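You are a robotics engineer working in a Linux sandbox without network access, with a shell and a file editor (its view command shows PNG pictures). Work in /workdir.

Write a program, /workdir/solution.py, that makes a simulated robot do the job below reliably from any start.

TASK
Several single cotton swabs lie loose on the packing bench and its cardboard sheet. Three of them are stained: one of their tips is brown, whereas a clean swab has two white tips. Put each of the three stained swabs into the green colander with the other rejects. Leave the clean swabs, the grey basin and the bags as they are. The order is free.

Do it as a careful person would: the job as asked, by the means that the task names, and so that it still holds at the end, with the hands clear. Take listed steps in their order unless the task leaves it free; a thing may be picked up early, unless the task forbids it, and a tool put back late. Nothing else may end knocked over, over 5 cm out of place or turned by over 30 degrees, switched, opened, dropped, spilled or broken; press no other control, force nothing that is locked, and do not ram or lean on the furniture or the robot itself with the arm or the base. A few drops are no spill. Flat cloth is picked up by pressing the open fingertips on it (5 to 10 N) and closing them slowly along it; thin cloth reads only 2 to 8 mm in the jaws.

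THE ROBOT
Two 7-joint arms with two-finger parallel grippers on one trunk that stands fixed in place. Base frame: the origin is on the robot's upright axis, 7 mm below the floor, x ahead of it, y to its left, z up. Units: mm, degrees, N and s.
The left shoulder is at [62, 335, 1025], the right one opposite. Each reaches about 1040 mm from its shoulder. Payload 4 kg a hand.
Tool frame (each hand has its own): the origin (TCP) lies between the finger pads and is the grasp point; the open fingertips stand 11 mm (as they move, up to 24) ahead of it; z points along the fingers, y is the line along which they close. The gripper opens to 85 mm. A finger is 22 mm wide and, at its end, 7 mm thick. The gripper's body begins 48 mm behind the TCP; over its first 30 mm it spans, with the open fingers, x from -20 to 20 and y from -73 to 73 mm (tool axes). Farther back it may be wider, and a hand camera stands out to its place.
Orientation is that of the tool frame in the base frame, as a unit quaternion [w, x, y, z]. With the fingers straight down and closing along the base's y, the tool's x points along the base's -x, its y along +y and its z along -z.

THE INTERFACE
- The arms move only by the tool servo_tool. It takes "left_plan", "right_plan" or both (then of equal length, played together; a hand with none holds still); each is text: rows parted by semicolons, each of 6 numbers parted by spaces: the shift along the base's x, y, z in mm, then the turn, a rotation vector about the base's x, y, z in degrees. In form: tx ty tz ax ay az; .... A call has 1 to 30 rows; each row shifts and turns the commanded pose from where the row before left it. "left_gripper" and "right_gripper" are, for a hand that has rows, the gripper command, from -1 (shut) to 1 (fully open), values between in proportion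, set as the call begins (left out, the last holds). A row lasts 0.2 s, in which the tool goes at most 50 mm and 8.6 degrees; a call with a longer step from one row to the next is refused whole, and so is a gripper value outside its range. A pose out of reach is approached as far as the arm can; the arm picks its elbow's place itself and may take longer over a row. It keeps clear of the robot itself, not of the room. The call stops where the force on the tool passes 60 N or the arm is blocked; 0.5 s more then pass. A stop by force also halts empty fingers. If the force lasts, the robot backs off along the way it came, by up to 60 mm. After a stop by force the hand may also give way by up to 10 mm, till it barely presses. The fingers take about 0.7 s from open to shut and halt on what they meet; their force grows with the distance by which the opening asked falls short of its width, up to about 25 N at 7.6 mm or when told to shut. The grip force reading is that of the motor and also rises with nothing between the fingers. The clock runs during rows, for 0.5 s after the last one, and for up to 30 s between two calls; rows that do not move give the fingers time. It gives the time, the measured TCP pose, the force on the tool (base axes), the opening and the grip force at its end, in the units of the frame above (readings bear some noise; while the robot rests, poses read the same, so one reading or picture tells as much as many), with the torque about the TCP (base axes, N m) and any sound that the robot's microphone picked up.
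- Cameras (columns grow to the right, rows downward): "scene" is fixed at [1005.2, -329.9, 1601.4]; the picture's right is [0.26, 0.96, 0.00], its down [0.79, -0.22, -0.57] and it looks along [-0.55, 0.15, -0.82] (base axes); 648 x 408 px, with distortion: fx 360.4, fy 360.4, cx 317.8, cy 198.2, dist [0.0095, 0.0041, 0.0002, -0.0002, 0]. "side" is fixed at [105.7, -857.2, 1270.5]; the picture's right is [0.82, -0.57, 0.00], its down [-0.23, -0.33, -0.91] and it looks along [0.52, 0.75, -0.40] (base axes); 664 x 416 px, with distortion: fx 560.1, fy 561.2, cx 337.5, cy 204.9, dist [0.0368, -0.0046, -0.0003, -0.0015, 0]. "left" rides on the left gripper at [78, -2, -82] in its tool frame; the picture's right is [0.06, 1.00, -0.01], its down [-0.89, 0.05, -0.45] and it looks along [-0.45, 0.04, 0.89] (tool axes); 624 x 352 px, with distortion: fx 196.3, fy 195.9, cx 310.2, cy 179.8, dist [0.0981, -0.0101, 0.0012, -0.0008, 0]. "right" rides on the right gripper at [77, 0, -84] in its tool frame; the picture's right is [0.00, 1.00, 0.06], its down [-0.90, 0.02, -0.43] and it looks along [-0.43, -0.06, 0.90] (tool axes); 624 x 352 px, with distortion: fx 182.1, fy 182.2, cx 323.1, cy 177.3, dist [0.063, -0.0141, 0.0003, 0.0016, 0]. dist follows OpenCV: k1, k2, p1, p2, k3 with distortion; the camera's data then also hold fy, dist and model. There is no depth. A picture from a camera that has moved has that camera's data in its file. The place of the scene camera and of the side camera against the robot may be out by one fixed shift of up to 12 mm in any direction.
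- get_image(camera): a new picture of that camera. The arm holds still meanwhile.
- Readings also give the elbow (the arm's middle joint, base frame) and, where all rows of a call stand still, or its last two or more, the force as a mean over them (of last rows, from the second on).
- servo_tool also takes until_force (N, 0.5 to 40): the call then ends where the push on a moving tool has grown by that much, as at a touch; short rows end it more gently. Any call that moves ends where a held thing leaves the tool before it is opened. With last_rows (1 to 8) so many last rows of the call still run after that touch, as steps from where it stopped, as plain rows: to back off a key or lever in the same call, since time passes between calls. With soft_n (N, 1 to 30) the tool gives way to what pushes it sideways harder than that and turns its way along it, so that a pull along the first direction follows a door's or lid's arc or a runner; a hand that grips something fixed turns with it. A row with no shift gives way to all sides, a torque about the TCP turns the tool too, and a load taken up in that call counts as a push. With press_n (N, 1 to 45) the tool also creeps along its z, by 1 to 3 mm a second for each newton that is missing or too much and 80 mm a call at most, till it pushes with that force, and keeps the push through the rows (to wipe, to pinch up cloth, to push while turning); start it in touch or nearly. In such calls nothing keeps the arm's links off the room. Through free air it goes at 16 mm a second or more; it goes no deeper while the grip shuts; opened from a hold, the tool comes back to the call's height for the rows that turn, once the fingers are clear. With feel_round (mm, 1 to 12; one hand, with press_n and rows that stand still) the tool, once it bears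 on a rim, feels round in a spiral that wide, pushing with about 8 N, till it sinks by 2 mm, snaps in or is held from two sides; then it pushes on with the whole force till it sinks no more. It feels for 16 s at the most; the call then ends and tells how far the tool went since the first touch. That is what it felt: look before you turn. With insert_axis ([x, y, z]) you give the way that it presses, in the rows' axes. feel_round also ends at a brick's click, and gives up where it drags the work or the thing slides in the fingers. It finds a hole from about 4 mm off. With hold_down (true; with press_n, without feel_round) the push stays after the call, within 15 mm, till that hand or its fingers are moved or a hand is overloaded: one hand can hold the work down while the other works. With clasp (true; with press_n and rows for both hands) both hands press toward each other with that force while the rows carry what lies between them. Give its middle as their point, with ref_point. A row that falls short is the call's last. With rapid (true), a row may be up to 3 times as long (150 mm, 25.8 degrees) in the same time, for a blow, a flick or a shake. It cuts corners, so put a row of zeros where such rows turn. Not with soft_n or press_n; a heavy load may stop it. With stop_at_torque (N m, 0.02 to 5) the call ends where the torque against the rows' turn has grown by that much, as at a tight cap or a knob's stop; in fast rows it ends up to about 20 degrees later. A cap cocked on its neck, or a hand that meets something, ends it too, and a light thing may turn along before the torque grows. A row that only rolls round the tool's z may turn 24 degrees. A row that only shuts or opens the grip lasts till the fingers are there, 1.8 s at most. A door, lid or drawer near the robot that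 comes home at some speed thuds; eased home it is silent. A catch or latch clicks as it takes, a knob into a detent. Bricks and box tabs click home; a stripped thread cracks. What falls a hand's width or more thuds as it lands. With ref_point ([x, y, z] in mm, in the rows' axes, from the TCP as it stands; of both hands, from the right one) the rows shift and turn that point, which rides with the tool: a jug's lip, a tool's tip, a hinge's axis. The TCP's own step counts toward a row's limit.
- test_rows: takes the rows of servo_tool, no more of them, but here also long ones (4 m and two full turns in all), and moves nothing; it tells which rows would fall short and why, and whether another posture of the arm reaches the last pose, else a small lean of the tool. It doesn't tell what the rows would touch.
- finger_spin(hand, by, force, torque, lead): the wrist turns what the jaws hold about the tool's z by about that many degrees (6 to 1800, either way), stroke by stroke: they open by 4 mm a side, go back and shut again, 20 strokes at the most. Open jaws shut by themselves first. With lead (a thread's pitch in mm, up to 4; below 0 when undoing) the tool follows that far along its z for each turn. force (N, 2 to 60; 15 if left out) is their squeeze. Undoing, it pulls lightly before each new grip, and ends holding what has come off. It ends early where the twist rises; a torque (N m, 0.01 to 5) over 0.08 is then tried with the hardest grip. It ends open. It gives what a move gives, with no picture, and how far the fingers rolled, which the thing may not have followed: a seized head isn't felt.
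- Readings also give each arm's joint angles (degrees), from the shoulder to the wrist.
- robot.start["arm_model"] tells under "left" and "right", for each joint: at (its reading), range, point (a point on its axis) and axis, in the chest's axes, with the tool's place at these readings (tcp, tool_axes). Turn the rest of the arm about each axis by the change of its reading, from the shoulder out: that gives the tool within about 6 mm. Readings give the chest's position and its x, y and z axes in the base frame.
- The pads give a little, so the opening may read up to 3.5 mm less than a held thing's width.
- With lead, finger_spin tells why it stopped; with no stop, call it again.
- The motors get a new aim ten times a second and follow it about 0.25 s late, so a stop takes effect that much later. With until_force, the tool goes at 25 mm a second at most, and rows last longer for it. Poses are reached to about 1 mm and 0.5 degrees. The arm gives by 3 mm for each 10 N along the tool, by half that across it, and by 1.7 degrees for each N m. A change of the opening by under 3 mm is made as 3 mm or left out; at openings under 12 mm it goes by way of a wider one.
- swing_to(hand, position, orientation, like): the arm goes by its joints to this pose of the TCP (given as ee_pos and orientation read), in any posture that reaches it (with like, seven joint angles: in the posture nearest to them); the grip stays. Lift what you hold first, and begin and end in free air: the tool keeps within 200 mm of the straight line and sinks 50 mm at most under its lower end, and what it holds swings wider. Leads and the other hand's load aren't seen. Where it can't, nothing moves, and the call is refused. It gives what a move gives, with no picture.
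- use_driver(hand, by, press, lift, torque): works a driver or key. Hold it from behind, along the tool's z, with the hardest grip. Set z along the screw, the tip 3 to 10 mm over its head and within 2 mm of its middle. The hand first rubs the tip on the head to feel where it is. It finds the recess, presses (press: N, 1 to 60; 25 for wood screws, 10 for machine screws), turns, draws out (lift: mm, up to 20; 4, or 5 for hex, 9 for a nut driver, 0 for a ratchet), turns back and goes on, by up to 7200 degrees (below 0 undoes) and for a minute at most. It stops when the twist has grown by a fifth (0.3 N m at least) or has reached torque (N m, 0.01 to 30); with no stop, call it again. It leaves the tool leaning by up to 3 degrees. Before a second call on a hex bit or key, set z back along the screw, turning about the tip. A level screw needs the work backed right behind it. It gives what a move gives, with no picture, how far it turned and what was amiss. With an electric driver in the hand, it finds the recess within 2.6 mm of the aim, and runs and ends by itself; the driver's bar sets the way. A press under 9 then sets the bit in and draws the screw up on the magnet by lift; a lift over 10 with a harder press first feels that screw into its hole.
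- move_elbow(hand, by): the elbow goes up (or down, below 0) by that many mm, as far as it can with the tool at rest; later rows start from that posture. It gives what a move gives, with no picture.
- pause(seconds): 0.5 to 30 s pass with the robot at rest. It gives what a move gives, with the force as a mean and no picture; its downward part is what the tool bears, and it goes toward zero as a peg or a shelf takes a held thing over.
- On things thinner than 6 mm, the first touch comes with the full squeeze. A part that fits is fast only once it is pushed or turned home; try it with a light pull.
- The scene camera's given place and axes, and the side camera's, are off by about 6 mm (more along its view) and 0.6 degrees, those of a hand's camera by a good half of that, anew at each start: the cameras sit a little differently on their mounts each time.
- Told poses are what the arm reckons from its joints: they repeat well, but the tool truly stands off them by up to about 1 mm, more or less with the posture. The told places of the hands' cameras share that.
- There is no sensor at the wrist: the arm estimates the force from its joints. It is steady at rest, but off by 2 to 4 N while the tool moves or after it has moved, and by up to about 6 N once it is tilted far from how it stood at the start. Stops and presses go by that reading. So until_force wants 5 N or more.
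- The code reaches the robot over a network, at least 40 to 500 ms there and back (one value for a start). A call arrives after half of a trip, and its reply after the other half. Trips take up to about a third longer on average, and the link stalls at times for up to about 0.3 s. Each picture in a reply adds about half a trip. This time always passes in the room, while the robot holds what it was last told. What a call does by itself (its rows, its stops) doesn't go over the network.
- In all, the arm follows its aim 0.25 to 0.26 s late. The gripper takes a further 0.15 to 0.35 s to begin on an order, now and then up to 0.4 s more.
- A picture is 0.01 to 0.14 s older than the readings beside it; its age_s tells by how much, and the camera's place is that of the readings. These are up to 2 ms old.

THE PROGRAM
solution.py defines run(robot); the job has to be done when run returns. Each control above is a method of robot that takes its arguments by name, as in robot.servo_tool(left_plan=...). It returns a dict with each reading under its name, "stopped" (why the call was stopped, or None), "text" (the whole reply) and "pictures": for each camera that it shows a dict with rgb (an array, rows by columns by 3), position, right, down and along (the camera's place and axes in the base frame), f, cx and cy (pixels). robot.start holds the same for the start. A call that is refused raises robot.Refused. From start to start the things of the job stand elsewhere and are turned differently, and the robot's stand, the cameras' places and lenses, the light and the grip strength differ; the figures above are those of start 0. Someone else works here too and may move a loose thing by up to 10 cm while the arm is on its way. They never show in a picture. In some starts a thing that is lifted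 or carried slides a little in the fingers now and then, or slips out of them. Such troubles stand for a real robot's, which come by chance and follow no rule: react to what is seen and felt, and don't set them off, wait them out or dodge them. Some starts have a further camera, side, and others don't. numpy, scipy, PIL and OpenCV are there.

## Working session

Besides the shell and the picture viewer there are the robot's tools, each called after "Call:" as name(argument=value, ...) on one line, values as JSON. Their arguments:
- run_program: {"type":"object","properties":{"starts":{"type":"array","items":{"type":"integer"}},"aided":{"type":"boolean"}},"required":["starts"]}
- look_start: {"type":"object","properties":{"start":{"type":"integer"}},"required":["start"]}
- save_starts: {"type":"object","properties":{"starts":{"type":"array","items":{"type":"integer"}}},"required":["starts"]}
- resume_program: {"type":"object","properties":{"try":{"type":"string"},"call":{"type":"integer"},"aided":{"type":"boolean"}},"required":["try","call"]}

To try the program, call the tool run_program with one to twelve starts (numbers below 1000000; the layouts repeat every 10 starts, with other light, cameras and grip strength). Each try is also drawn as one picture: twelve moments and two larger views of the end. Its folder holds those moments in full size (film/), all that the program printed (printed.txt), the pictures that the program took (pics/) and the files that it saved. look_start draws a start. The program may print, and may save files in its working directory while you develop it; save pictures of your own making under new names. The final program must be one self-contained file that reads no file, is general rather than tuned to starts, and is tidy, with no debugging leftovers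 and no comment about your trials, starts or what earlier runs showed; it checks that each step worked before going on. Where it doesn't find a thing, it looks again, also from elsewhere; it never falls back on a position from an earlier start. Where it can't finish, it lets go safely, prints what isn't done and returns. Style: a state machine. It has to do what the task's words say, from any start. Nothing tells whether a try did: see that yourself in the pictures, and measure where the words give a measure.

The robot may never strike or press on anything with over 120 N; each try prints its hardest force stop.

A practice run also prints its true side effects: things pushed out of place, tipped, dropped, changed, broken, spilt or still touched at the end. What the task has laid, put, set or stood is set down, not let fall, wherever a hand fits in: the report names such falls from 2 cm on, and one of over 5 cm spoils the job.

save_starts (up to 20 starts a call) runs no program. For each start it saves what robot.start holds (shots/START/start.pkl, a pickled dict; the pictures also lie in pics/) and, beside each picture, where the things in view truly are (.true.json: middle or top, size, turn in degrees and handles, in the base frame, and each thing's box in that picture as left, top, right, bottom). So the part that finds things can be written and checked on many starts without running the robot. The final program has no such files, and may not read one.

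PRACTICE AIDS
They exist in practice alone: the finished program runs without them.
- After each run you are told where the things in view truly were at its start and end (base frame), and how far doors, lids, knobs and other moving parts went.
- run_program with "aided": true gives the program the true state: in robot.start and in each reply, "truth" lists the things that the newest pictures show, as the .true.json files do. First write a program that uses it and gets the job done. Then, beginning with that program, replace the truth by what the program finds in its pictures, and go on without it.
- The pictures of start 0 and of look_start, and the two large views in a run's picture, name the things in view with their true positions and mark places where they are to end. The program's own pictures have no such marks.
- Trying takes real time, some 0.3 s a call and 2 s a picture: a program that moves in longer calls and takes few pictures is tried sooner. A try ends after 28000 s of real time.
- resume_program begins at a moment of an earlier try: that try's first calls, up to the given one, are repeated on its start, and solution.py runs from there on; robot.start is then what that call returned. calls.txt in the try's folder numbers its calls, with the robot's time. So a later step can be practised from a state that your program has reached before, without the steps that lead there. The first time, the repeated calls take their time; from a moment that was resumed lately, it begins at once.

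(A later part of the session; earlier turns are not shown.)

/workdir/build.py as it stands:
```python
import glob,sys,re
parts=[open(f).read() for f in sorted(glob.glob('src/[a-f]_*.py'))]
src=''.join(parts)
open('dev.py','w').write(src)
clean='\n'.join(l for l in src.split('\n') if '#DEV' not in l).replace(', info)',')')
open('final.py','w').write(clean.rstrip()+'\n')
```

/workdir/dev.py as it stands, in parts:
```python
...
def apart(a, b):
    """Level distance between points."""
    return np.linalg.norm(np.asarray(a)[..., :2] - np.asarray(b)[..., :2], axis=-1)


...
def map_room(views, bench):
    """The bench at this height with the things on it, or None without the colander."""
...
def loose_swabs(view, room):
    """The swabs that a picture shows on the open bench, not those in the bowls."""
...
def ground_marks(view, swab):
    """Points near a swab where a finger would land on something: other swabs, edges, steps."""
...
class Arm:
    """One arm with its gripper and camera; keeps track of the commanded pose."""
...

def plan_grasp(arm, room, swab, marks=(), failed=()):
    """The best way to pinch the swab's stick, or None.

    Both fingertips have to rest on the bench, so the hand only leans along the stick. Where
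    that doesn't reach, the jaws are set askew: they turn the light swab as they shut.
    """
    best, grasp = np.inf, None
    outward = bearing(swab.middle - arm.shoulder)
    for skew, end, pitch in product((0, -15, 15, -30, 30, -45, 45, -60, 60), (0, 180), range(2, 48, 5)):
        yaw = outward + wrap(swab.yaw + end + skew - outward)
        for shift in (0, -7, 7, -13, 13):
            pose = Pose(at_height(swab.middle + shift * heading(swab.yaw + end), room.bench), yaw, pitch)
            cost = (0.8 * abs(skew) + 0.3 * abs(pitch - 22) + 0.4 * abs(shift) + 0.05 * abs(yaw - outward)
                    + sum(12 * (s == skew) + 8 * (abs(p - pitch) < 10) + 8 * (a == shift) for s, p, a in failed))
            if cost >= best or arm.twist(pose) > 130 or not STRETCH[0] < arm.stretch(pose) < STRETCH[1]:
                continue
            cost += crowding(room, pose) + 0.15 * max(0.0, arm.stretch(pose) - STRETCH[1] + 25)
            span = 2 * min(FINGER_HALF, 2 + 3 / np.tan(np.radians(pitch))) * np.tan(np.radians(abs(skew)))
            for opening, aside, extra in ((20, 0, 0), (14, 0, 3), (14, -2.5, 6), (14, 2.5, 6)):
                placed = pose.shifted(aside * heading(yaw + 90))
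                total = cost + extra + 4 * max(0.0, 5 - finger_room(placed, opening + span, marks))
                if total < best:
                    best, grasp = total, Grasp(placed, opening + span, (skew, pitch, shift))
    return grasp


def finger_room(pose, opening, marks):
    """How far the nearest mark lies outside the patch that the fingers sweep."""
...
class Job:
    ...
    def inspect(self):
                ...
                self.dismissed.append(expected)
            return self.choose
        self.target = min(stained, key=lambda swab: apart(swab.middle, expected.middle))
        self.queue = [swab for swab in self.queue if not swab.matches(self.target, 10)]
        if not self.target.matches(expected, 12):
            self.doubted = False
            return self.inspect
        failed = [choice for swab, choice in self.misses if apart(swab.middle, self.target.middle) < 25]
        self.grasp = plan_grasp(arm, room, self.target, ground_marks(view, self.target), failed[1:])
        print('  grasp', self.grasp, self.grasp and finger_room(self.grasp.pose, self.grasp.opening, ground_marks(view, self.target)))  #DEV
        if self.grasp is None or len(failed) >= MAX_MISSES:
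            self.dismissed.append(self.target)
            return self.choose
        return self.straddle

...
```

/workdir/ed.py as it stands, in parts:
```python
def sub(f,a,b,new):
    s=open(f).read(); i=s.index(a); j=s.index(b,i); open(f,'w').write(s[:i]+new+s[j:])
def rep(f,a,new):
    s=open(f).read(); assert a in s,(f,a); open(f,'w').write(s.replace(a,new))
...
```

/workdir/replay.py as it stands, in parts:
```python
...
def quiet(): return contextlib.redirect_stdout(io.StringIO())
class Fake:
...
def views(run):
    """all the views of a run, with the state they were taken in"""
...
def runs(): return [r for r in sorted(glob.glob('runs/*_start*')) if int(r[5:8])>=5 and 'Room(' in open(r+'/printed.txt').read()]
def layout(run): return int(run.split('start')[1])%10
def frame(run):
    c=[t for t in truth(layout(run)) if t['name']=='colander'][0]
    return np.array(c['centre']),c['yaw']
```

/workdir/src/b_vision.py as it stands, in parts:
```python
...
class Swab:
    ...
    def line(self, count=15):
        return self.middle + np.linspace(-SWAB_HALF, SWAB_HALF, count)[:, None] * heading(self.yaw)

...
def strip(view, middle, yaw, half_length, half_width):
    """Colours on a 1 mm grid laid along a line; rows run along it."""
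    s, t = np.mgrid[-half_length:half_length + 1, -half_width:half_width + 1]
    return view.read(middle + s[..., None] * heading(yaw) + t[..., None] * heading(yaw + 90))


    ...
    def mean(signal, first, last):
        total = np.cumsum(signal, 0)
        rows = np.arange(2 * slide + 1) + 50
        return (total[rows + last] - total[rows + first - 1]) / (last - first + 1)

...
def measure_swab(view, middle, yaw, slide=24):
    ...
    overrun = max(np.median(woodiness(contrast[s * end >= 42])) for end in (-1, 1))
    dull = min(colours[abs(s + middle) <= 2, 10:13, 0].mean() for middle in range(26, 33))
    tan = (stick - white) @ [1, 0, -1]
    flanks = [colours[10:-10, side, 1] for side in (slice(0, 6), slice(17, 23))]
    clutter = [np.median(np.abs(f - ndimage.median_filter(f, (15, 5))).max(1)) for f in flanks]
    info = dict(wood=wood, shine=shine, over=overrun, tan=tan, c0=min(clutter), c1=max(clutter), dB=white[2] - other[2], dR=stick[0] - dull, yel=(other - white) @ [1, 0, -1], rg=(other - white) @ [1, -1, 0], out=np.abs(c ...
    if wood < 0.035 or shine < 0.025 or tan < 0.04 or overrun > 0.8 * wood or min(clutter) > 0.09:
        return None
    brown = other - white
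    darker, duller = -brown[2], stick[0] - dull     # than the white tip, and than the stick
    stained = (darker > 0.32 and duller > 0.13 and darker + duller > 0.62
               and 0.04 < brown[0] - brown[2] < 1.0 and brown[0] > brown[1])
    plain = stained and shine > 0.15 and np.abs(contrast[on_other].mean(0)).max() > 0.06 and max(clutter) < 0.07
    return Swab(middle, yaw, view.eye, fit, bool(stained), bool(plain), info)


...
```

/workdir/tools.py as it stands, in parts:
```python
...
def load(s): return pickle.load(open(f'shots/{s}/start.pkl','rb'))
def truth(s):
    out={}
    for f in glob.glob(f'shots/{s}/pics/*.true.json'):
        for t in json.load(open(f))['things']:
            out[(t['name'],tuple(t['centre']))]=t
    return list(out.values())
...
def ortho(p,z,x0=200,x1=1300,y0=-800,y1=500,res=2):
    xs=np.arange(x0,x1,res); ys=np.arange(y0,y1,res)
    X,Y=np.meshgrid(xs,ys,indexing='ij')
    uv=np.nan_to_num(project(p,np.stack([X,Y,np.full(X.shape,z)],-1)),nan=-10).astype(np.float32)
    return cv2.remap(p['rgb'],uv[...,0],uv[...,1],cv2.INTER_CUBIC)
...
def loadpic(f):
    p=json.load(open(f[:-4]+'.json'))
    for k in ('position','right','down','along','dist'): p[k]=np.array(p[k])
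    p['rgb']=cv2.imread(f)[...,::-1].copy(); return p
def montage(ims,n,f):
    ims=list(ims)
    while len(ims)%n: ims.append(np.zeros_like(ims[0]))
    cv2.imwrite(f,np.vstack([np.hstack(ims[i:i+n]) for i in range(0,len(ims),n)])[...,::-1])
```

```bash
cd /workdir && python3 -c "
from tools import *
ims=[cv2.resize(loadpic(f'runs/007_start50/pics/{n}_right.png')['rgb'][40:330,140:500],None,fx=1.4,fy=1.4,interpolation=cv2.INTER_CUBIC) for n in ('060','065','068','123','128','164','169','173','176')]
montage(ims,3,'m.png')"; ls runs/007_start50/pics | tail -n +140 | grep png | tr '\n' ' '
```

```text
(no output)
```

View /workdir/m.png

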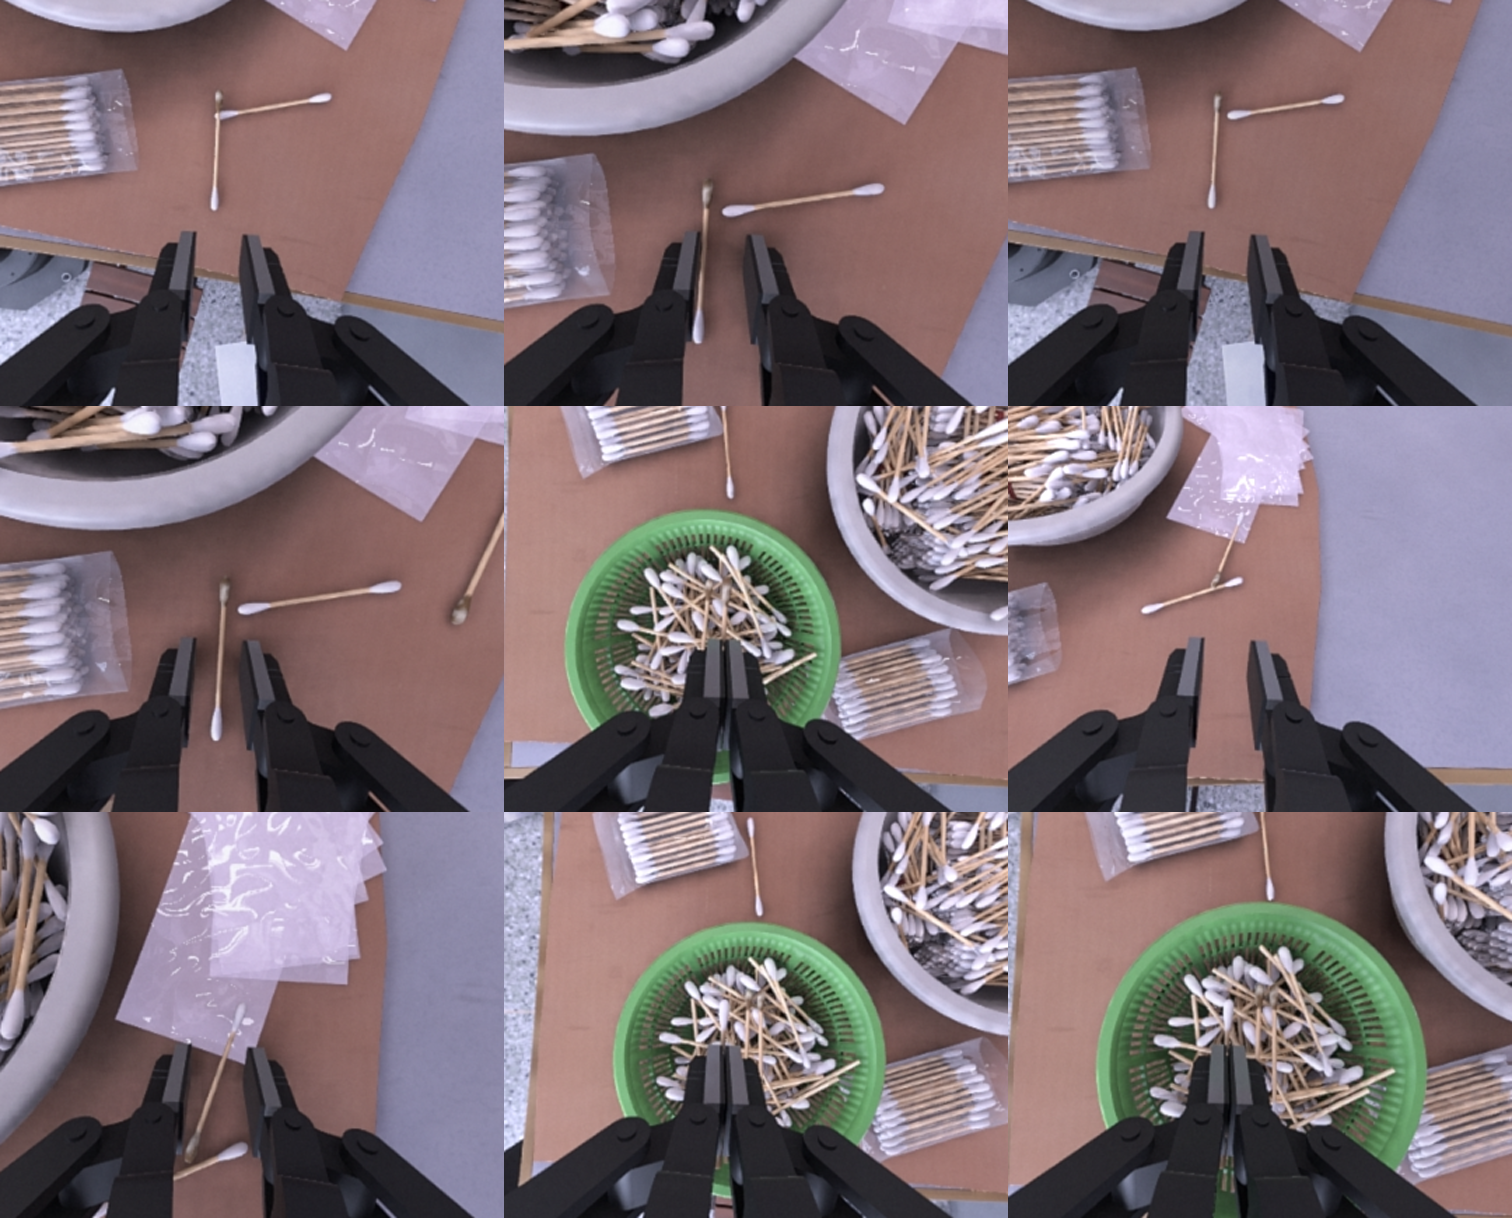

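```bash
cd /workdir && python3 -c "
from tools import *
ims=[loadpic(f'runs/007_start50/pics/{n}_right.png')['rgb'] for n in ('009','011','044','047','105','107','151','153','181','183')]
montage(ims,2,'m.png')
for t in truth(0): print(t['name'],t['centre'],t.get('size'))
"
```

```text
stained swab [803.0, -355.0, 729.0] [74.0, 5.0, 5.0]
colander [407.0, -33.0, 758.0] [152.0, 152.0, 54.0]
stained swab [810.0, -280.0, 729.0] [74.0, 5.0, 5.0]
stained swab [658.0, -341.0, 729.0] [74.0, 5.0, 5.0]
cotton swab [559.0, -31.0, 783.0] [74.0, 5.0, 5.0]
cotton swab [535.0, -62.0, 786.0] [74.0, 5.0, 5.0]
cotton swab [586.0, -28.0, 778.0] [74.0, 5.0, 5.0]
cotton swab [580.0, -14.0, 775.0] [74.0, 5.0, 5.0]
cotton swab [617.0, -32.0, 785.0] [74.0, 5.0, 5.0]
cotton swab [565.0, -50.0, 779.0] [74.0, 5.0, 5.0]
cotton swab [576.0, -21.0, 774.0] [74.0, 5.0, 5.0]
cotton swab [572.0, -24.0, 774.0] [74.0, 5.0, 5.0]
cotton swab [575.0, -34.0, 775.0] [74.0, 5.0, 5.0]
cotton swab [580.0, -56.0, 781.0] [74.0, 5.0, 5.0]
cotton swab [577.0, -62.0, 782.0] [74.0, 5.0, 5.0]
cotton swab [602.0, -40.0, 780.0] [74.0, 5.0, 5.0]
```

View /workdir/m.png

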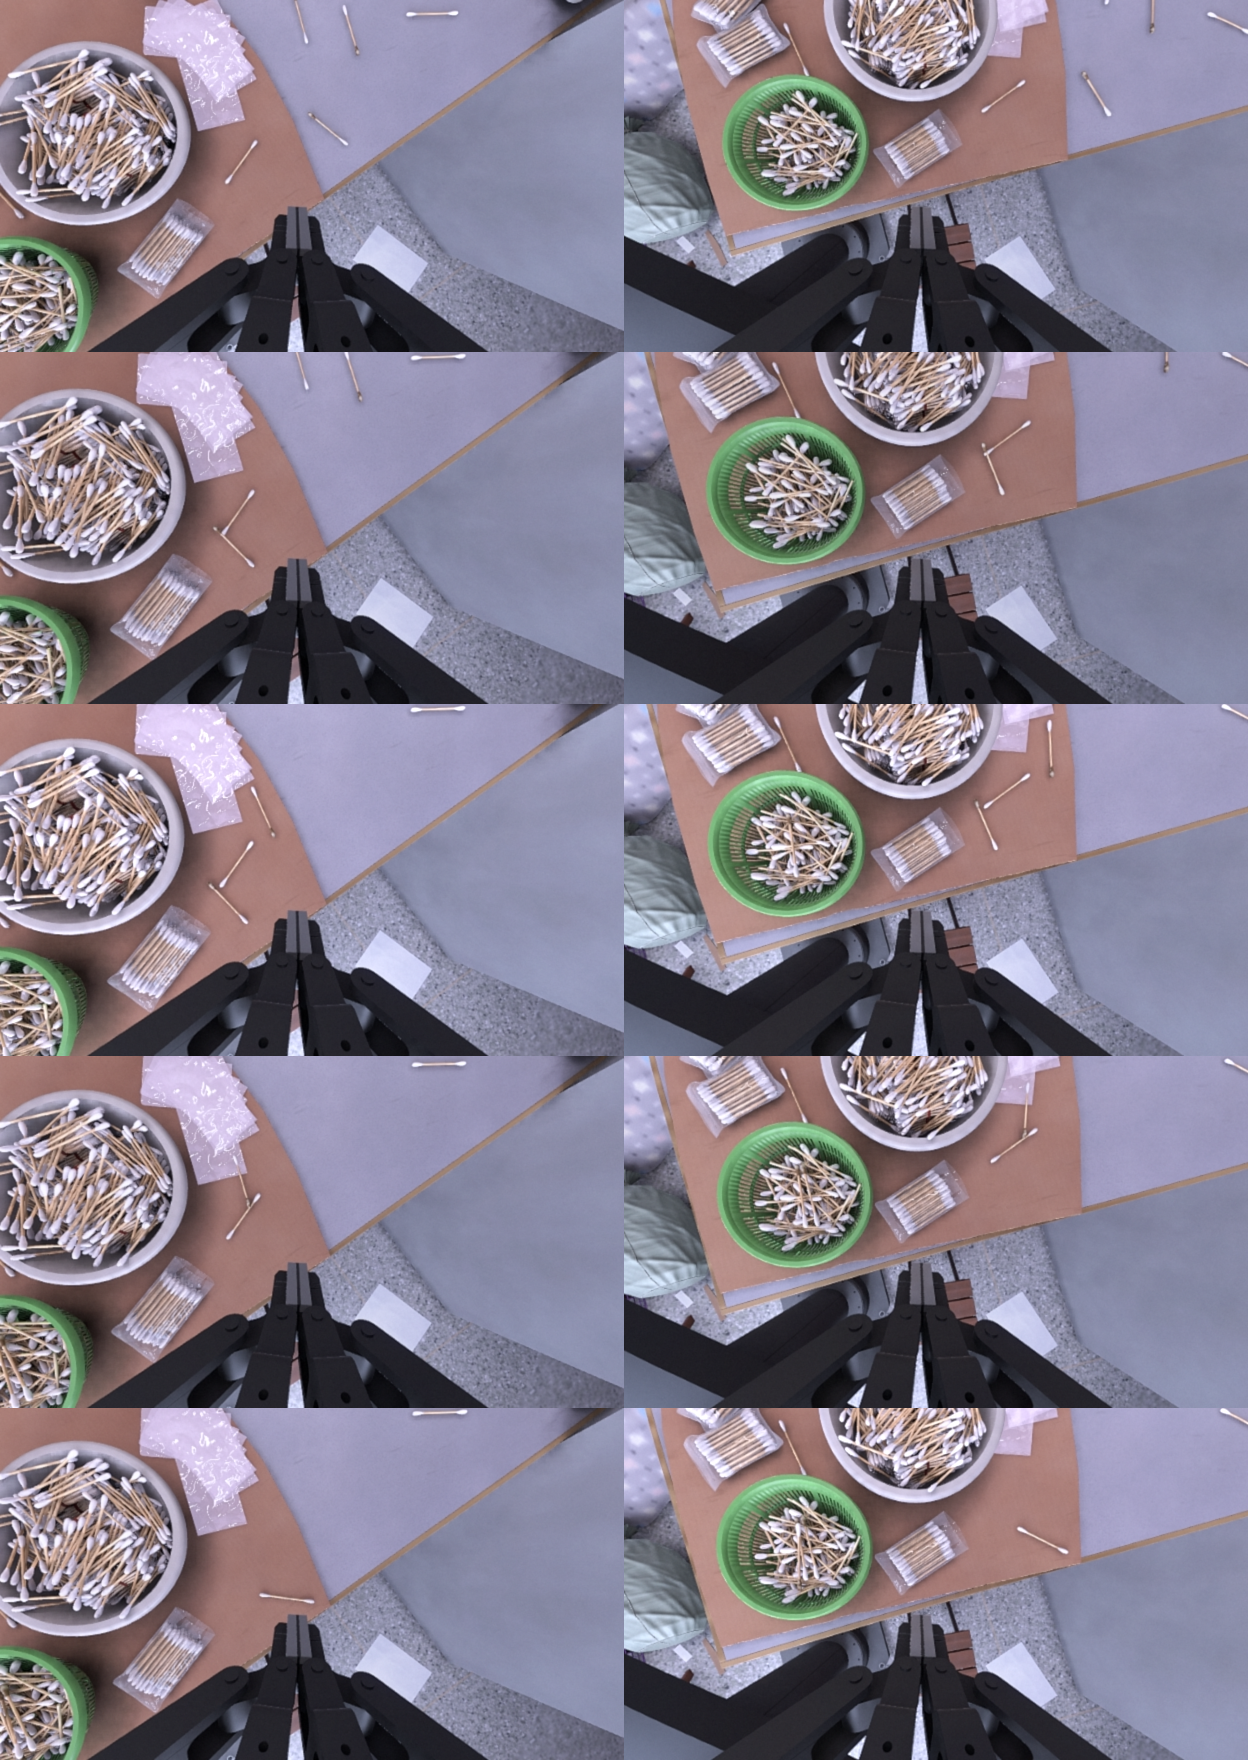

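```bash
cd /workdir && python3 -c "
from tools import *
def o(n): return ortho(loadpic(f'runs/007_start50/pics/{n}_right.png'),724,350,900,-520,-80,1.0)
def mix(a,b):
    a=cv2.cvtColor(a,cv2.COLOR_RGB2GRAY);b=cv2.cvtColor(b,cv2.COLOR_RGB2GRAY)
    return np.stack([a,b,b],-1)
montage([mix(o('044'),o('105')),mix(o('105'),o('151')),mix(o('151'),o('181')),mix(o('057'),o('119')),mix(o('119'),o('162')),mix(o('162'),o('192'))],3,'m.png')
"; sed -n 130,152p runs/007_start50/calls.txt | cut -c1-200
```

```text
130 238.9 s get_image
131 241.8 s servo_tool
132 242.0 s get_image
133 244.7 s servo_tool
134 244.8 s get_image
135 253.9 s servo_tool
136 254.0 s get_image
137 257.5 s servo_tool
138 258.5 s servo_tool
139 260.8 s servo_tool
140 260.9 s get_image
141 262.6 s servo_tool
142 263.9 s servo_tool
143 268.9 s servo_tool
144 269.0 s get_image
145 272.7 s servo_tool
146 272.9 s get_image
147 275.4 s servo_tool
148 277.1 s servo_tool
149 278.0 s move_elbow
150 281.8 s servo_tool
151 282.0 s get_image
152 284.5 s servo_tool
```

View /workdir/m.png

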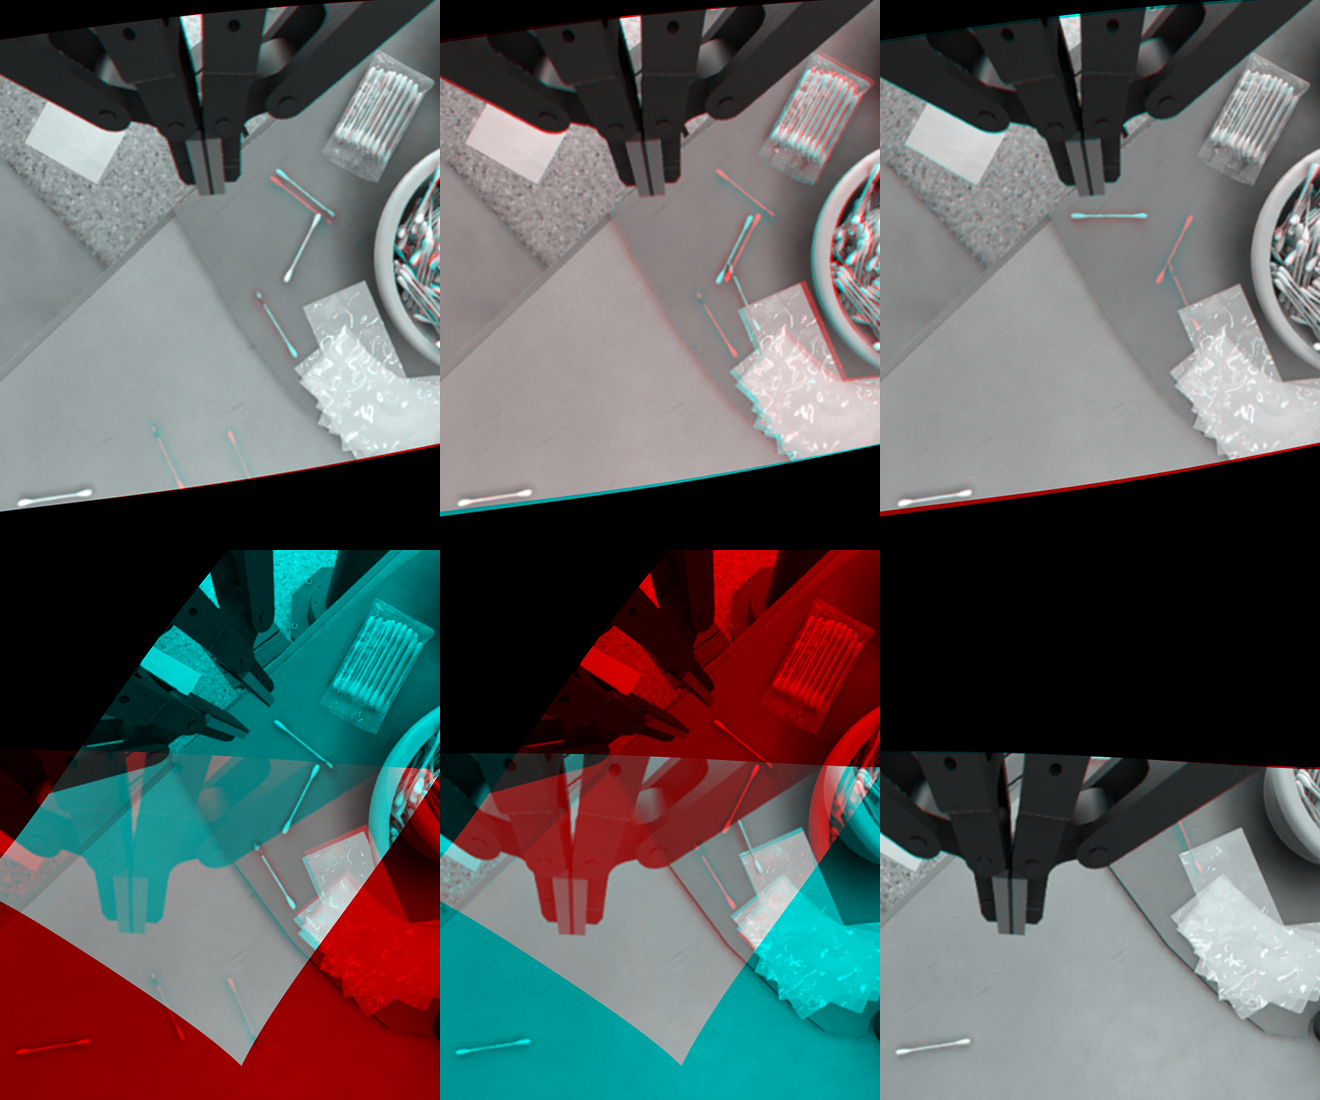

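```bash
cd /workdir && cat replay.py t3.py && python3 -c "
from tools import *
ims=[]
for n,(x,y) in (('060',(296,150)),('065',(284,205)),('068',(289,150)),('119',(289,150)),('123',(299,205)),('130',(320,150))):
    im=loadpic(f'runs/007_start50/pics/{n}_right.png')['rgb']
    ims.append(cv2.resize(im[y-55:y+55,x-30:x+30],None,fx=5,fy=5,interpolation=cv2.INTER_CUBIC))
montage(ims,6,'m.png')"
```

```text
from tools import *
import re, ast, dev as S, types
np.set_printoptions(precision=1,suppress=True,legacy='1.25',linewidth=200)
import io,contextlib
def quiet(): return contextlib.redirect_stdout(io.StringIO())
class Fake:
    def __init__(s): s.start=dict(load(0))
    def get_image(s,camera): return {'pictures':{'right':s.pic}}
def views(run):
    """all the views of a run, with the state they were taken in"""
    txt=open(run+'/printed.txt').read(); f=sorted(glob.glob(run+'/pics/*_right.png'))[1:]
    r=Fake(); arm=S.Arm(r,'right'); out=[]; st=None
    for l in txt.split('\n'):
        if l.startswith('STATE'): st=l.split()[1]
        if 'LOOK' in l:
            p,q,w=re.match(r'\s*LOOK (\[.*?\]) (\[.*?\]) (\S+)',l).groups()
            arm.reply.update(right_ee_pos=eval(p),right_orientation=eval(q),right_width=float(w))
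            r.pic=loadpic(f[len(out)])
            with quiet(): v=arm.look()
            v.state=st; v.rgb=r.pic['rgb']; v.file=f[len(out)]; out.append(v)
        if l.startswith('camera error'):
            with contextlib.redirect_stdout(io.StringIO()): arm.centre_camera([v for v in out if v.state=='measure_room'])
    bench=float(re.search(r'Room\(bench=([\d.]+)',txt).group(1))
    return out,bench
def runs(): return [r for r in sorted(glob.glob('runs/*_start*')) if int(r[5:8])>=5 and 'Room(' in open(r+'/printed.txt').read()]
def layout(run): return int(run.split('start')[1])%10
def frame(run):
    c=[t for t in truth(layout(run)) if t['name']=='colander'][0]
    return np.array(c['centre']),c['yaw']
from replay import *
import sys
rows={'S':[],'o':[]}
for r in runs():
    if int(r[5:8])<int(sys.argv[1]): continue
    V,b=views(r); o,a=frame(r); M=[v for v in V if v.state=='measure_room']
    room=S.map_room(M,b); print(r,[(round((p.top-o)@S.heading(a)),round((p.top-o)@S.heading(a+90))) for p in room.posts])
    T=[t['centre'] for t in truth(layout(r)) if t['name']=='stained swab']
    for v in V:
        if v.state in('measure_room','inspect','survey'):
            for s in S.loose_swabs(v,room):
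                k='S' if S.apart(T,s.middle).min()<15 else 'o'; rows[k].append(list(s.info.values()))
                if (k=='S')!=s.stained or (k=='S')!=s.plain: print('  ',k,v.file[-13:],s.middle.round(),s.stained,s.plain,' '.join(f'{k} {x:.2f}' for k,x in s.info.items()))
np.set_printoptions(precision=2); print(list(s.info))
for k in rows: print(k,len(rows[k])); print(np.percentile(rows[k],[0,5,50,95,100],axis=0))
```

View /workdir/m.png

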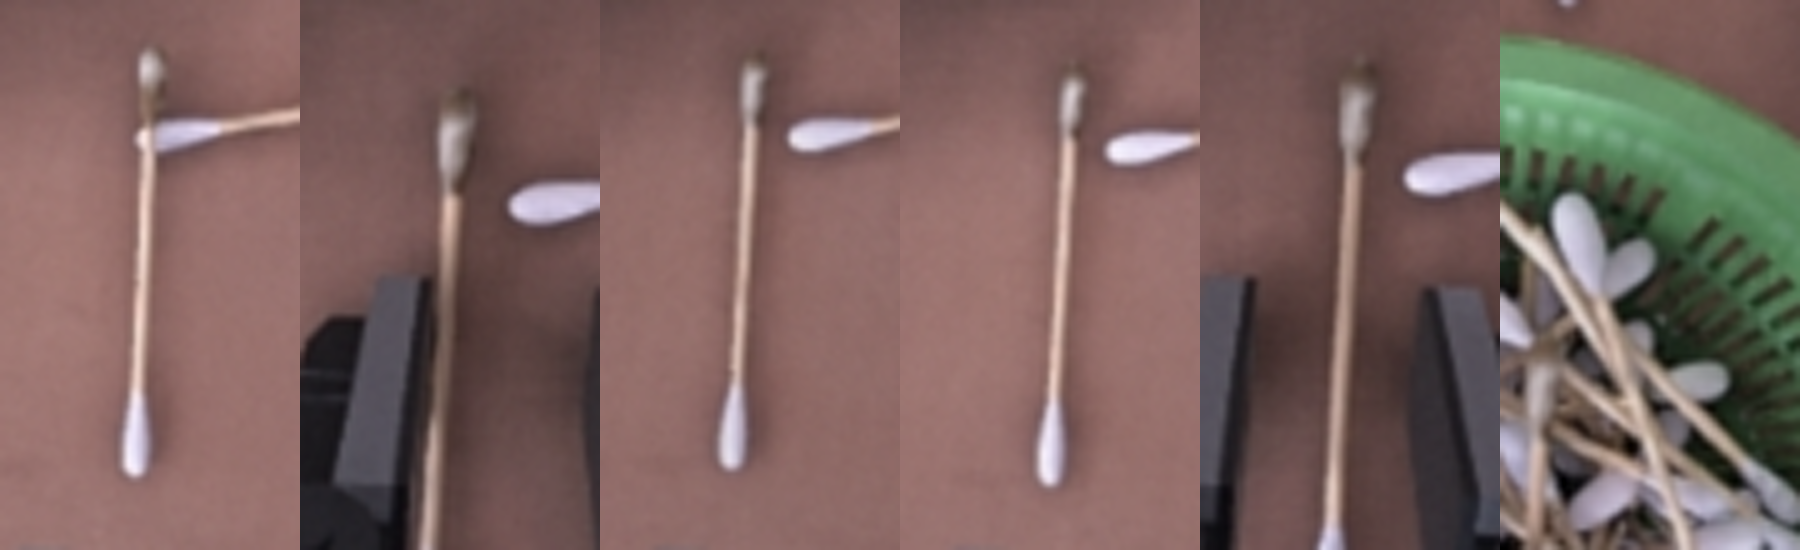

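```bash
cd /workdir && cat > t4.py <<'E'
from replay import *
import sys,pickle
from multiprocessing import Pool
def one(r):
    V,b=views(r); M=[v for v in V if v.state=='measure_room']
    with quiet(): room=S.map_room(M,b)
    T=[t['centre'] for t in truth(layout(r)) if t['name']=='stained swab']
    out=[]
    for v in V:
        if v.state in('measure_room','inspect','survey','search'):
            for s in S.loose_swabs(v,room):
                k='S' if S.apart(T,s.middle).min()<15 else 'o'
                out.append(dict(run=r,file=v.file,state=v.state,k=k,mid=s.middle,yaw=s.yaw,st=s.stained,pl=s.plain,d=np.linalg.norm(s.middle-s.eye),fit=s.fit,strip=S.strip(v,s.middle,s.yaw,52,11),**s.info))
    return out
if __name__=='__main__':
    R=sum(Pool().map(one,runs()),[]); pickle.dump(R,open('sight.pkl','wb')); print(len(R))
E
nproc; OMP_NUM_THREADS=1 python3 t4.py && python3 -c "
import pickle,numpy as np,cv2
R=pickle.load(open('sight.pkl','rb'))
im=np.full((700,1500,3),255,np.uint8)
for r in R:
    clear=r['shine']>0.15 and r['c1']<0.07
    c=(0,0,255) if r['k']=='S' else ((0,160,0) if '007' in r['run'] else (255,0,0))
    for ox,key,sc in ((150,'yel',1200),(900,'dR',700)):
        cv2.circle(im,(int(ox+r['dB']*600),int(520-r[key]*sc)),3 if clear else 2,c,-1 if clear else 1)
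for ox,sc in ((150,1200),(900,700)):
    for t in np.arange(-0.2,0.9,0.1):
        cv2.putText(im,'%.1f'%t,(int(ox+t*600)-10,690),0,0.4,(0,0,0)); cv2.putText(im,'%.1f'%t,(ox-145,int(520-t*sc)),0,0.4,(0,0,0))
cv2.imwrite('m.png',im)"
```

```text
2
905
```

View /workdir/m.png

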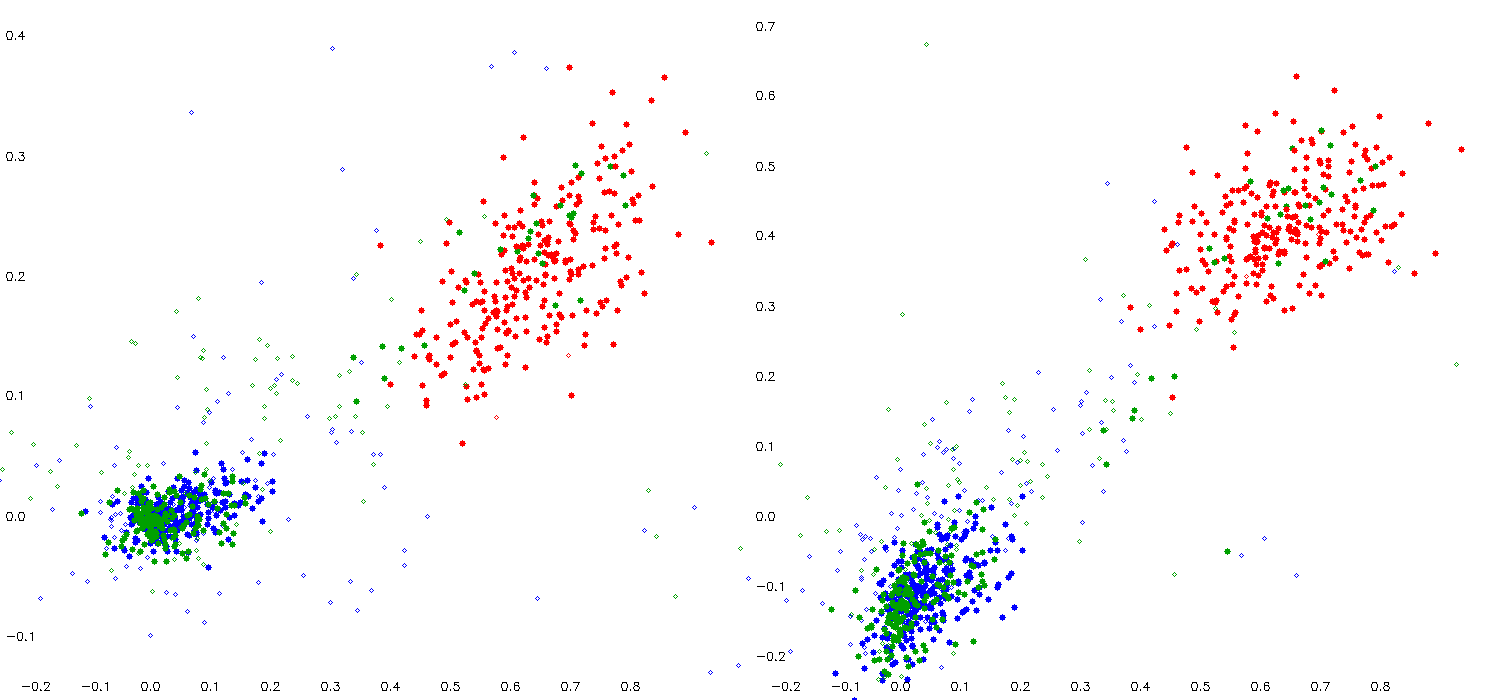

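```bash
cd /workdir && python3 -c "
import pickle,numpy as np,cv2
from tools import montage
R=pickle.load(open('sight.pkl','rb'))
for r in R: r['sc']=r['dB']+r['dR']+2*r['yel']
C=sorted([r for r in R if r['shine']>0.15 and r['c1']<0.07 and 0.2<r['sc']<1.0],key=lambda r:r['sc'])
ims=[]
for r in C:
    print(r['k'],r['file'][5:-10],r['state'],r['mid'].round()[:2],round(r['d']),'sc %.2f dB %.2f dR %.2f yel %.2f rg %.2f wood %.2f'%(r['sc'],r['dB'],r['dR'],r['yel'],r['rg'],r['wood']))
    im=cv2.resize(np.clip(np.exp(r['strip'])-8,0,255).astype(np.uint8),None,fx=4,fy=4,interpolation=cv2.INTER_CUBIC)
    cv2.putText(im,'%.2f'%r['sc'],(2,14),0,0.5,(255,255,0)); ims.append(im)
montage(ims,15,'m.png')"
```

```text
o 006_start58/pics/011 measure_room [470. 165.] 454 sc 0.20 dB 0.19 dR -0.08 yel 0.05 rg 0.02 wood 0.17
o 005_start43/pics/009 measure_room [ 597. -184.] 416 sc 0.22 dB 0.18 dR -0.01 yel 0.03 rg 0.03 wood 0.13
o 006_start40/pics/014 measure_room [511.  51.] 318 sc 0.23 dB 0.20 dR -0.04 yel 0.03 rg 0.02 wood 0.23
o 006_start53/pics/011 measure_room [527. 108.] 414 sc 0.24 dB 0.15 dR 0.02 yel 0.03 rg 0.02 wood 0.12
o 006_start41/pics/087 survey [474.  98.] 306 sc 0.29 dB 0.20 dR 0.03 yel 0.02 rg 0.02 wood 0.29
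o 007_start50/pics/049 survey [ 601. -223.] 436 sc 0.62 dB 0.34 dR 0.08 yel 0.10 rg 0.06 wood 0.12
o 007_start50/pics/068 inspect [ 543. -216.] 189 sc 0.74 dB 0.34 dR 0.13 yel 0.14 rg 0.06 wood 0.18
o 007_start50/pics/107 survey [ 546. -217.] 306 sc 0.78 dB 0.39 dR 0.16 yel 0.12 rg 0.08 wood 0.27
o 007_start50/pics/105 survey [ 543. -214.] 292 sc 0.82 dB 0.39 dR 0.14 yel 0.14 rg 0.07 wood 0.17
S 006_start47/pics/024 measure_room [ 792. -275.] 356 sc 0.85 dB 0.45 dR 0.18 yel 0.11 rg 0.07 wood 0.12
S 006_start58/pics/016 measure_room [ 761. -350.] 526 sc 0.90 dB 0.40 dR 0.27 yel 0.11 rg 0.07 wood 0.36
o 007_start50/pics/119 inspect [ 543. -216.] 187 sc 0.91 dB 0.42 dR 0.20 yel 0.14 rg 0.07 wood 0.20
o 007_start50/pics/109 survey [ 547. -221.] 408 sc 0.95 dB 0.46 dR 0.21 yel 0.15 rg 0.07 wood 0.28
S 005_start43/pics/014 measure_room [ 806. -248.] 311 sc 0.96 dB 0.46 dR 0.30 yel 0.10 rg 0.06 wood 0.11
S 005_start43/pics/016 measure_room [ 913. -359.] 335 sc 0.96 dB 0.52 dR 0.31 yel 0.06 rg 0.04 wood 0.06
S 005_start43/pics/019 measure_room [ 625. -309.] 301 sc 0.98 dB 0.46 dR 0.32 yel 0.10 rg 0.06 wood 0.10
```

View /workdir/m.png

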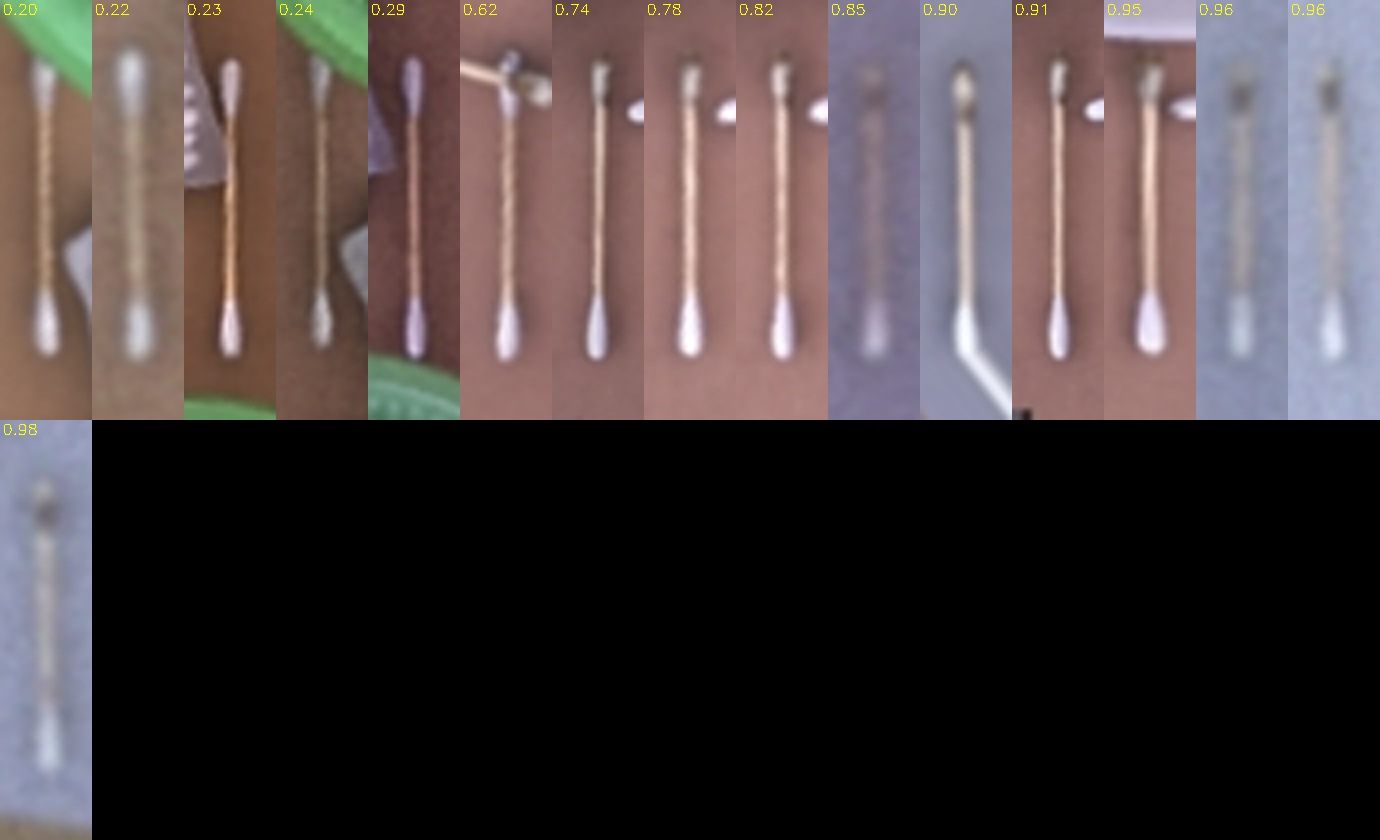

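```bash
cd /workdir && python3 - <<'E'
from ed import *
sub(B,"    brown = other - white\n","    return Swab(middle, yaw, view.eye",'''    brown = other - white
    darker, yellower = -brown[2], brown[0] - brown[2]   # than the white tip
    duller = stick[0] - dull                            # than the stick
    clear = shine > 0.15 and np.abs(contrast[on_other].mean(0)).max() > 0.06 and max(clutter) < 0.07
    stained = (darker > 0.25 and duller > 0.04 and 0.05 < yellower < 1.0 and brown[0] > brown[1]
               and darker + duller + 2 * yellower > (0.55 if clear else 0.95))
''')
E
grep -n "duller" -A3 src/b_vision.py; cat ed.py
```

```text
166:    duller = stick[0] - dull                            # than the stick
167-    clear = shine > 0.15 and np.abs(contrast[on_other].mean(0)).max() > 0.06 and max(clutter) < 0.07
168:    stained = (darker > 0.25 and duller > 0.04 and 0.05 < yellower < 1.0 and brown[0] > brown[1]
169:               and darker + duller + 2 * yellower > (0.55 if clear else 0.95))
170-    return Swab(middle, yaw, view.eye, fit, bool(stained), bool(plain), info)
171-
172-
def sub(f,a,b,new):
    s=open(f).read(); i=s.index(a); j=s.index(b,i); open(f,'w').write(s[:i]+new+s[j:])
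def rep(f,a,new):
    s=open(f).read(); assert a in s,(f,a); open(f,'w').write(s.replace(a,new))
A,B,C,D,E,F=['src/'+n+'.py' for n in 'a_head b_vision c_room d_arm e_plan f_job'.split()]
```

```bash
cd /workdir && python3 - <<'E'
from ed import *
rep(B,"bool(stained), bool(plain), info)","bool(stained), bool(stained and clear), info)")
rep(E,"def plan_grasp(arm, room, swab, marks=(), failed=()):","def plan_grasp(arm, room, swab, marks=(), neighbours=(), failed=()):")
rep(E,"""                total = cost + extra + 4 * max(0.0, 5 - finger_room(placed, opening + span, marks))
""","""                total = (cost + extra + 4 * max(0.0, 5 - finger_room(placed, opening + span, marks))
                         + 5 * max(0.0, 18 - finger_room(placed, opening + span, neighbours)))
""")
rep(E,'''    """The best way to pinch the swab's stick, or None.
''','''    """The best way to pinch the swab's stick, clear of marks and neighbouring swabs (points), or None.
''')
rep(F,"""        self.grasp = plan_grasp(arm, room, self.target, ground_marks(view, self.target), failed[1:])
""","""        neighbours = np.array([point for swab in swabs if swab is not self.target for point in swab.line()])
        self.grasp = plan_grasp(arm, room, self.target, ground_marks(view, self.target), neighbours, failed[1:])
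""")
E
python3 build.py && OMP_NUM_THREADS=1 python3 t4.py && python3 -c "
import pickle,numpy as np
R=pickle.load(open('sight.pkl','rb'))
for r in R:
    if (r['k']=='S')!=r['st'] or r['st']!=r['pl']:
        if '007' in r['run'] and r['pl'] and r['dB']>0.5: continue
        print(r['k'],r['file'][5:-10],r['state'],r['mid'].round()[:2],r['st'],r['pl'],'dB %.2f dR %.2f yel %.2f shine %.2f c1 %.2f'%(r['dB'],r['dR'],r['yel'],r['shine'],r['c1']))
"
cat > t5.py <<'E'
from replay import *
V,b=views('runs/007_start50'); M=[v for v in V if v.state=='measure_room']
with quiet(): room=S.map_room(M,b)
arm=S.Arm(Fake(),'right')
for v in V:
    if v.state=='inspect':
        sw=S.loose_swabs(v,room)
        for t in sw:
            if t.stained and S.apart(t.middle,v.eye)<90:
                n=np.array([p for s in sw if s is not t for p in s.line()])
                g=S.plan_grasp(arm,room,t,S.ground_marks(v,t),n); print(v.file[-13:],t.middle,g.choice,g.opening,S.finger_room(g.pose,g.opening,n))
E
python3 t5.py
```

```text
905
S 005_start43/pics/016 measure_room [ 806. -250.] True False dB 0.58 dR 0.35 yel 0.09 shine 0.13 c1 0.02
o 005_start43/pics/021 measure_room [ 460. -193.] True False dB 0.38 dR 0.10 yel 0.24 shine 0.03 c1 0.04
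S 005_start48/pics/016 measure_room [ 792. -153.] True False dB 0.70 dR 0.41 yel 0.14 shine 0.13 c1 0.02
o 006_start49/pics/009 measure_room [431.  -2.] True False dB 0.32 dR 0.08 yel 0.29 shine 0.19 c1 0.11
o 007_start50/pics/049 survey [ 601. -223.] True True dB 0.34 dR 0.08 yel 0.10 shine 0.41 c1 0.03
o 007_start50/pics/068 inspect [ 543. -216.] True True dB 0.34 dR 0.13 yel 0.14 shine 0.40 c1 0.03
o 007_start50/pics/105 survey [ 543. -214.] True True dB 0.39 dR 0.14 yel 0.14 shine 0.38 c1 0.03
o 007_start50/pics/107 survey [ 546. -217.] True True dB 0.39 dR 0.16 yel 0.12 shine 0.48 c1 0.02
o 007_start50/pics/109 survey [ 547. -221.] True True dB 0.46 dR 0.21 yel 0.15 shine 0.42 c1 0.03
o 007_start50/pics/109 survey [ 676. -248.] True False dB 0.79 dR 0.50 yel 0.26 shine 0.39 c1 0.03
o 007_start50/pics/119 inspect [ 543. -216.] True True dB 0.42 dR 0.20 yel 0.14 shine 0.42 c1 0.03
o 007_start50/pics/153 survey [ 644. -223.] True False dB 0.49 dR 0.27 yel 0.25 shine 0.04 c1 0.04
o 007_start50/pics/164 inspect [ 653. -213.] True False dB 0.56 dR 0.27 yel 0.25 shine 0.15 c1 0.17
o 007_start51/pics/097 survey [447.  51.] True False dB 0.93 dR 0.22 yel 0.31 shine 0.29 c1 0.09
o 007_start51/pics/174 search [447. -44.] True False dB 1.29 dR 0.71 yel 0.40 shine 0.09 c1 0.07
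o 007_start57/pics/159 search [ 438. -105.] True False dB 0.45 dR 0.15 yel 0.23 shine 0.03 c1 0.10
027_right.png [ 657.8 -338.7  724.5] (0, 22, 0) 20.0 66.73625678971172
060_right.png [ 552.6 -219.3  724.5] (0, 22, -7) 20.0 18.05445269985456
068_right.png [ 543.  -215.6  724.5] (0, 22, -7) 20.0 21.007898856654016
071_right.png [ 805.2 -354.8  724.5] (0, 22, 0) 20.0 48.92791535560849
071_right.png [ 810.8 -278.5  724.5] (0, 22, 0) 20.0 49.29292702802121
088_right.png [ 804.9 -352.7  724.5] (0, 22, 0) 20.0 67.90066206308389
119_right.png [ 542.9 -216.3  724.5] (0, 22, -7) 20.0 20.93214490748254
```

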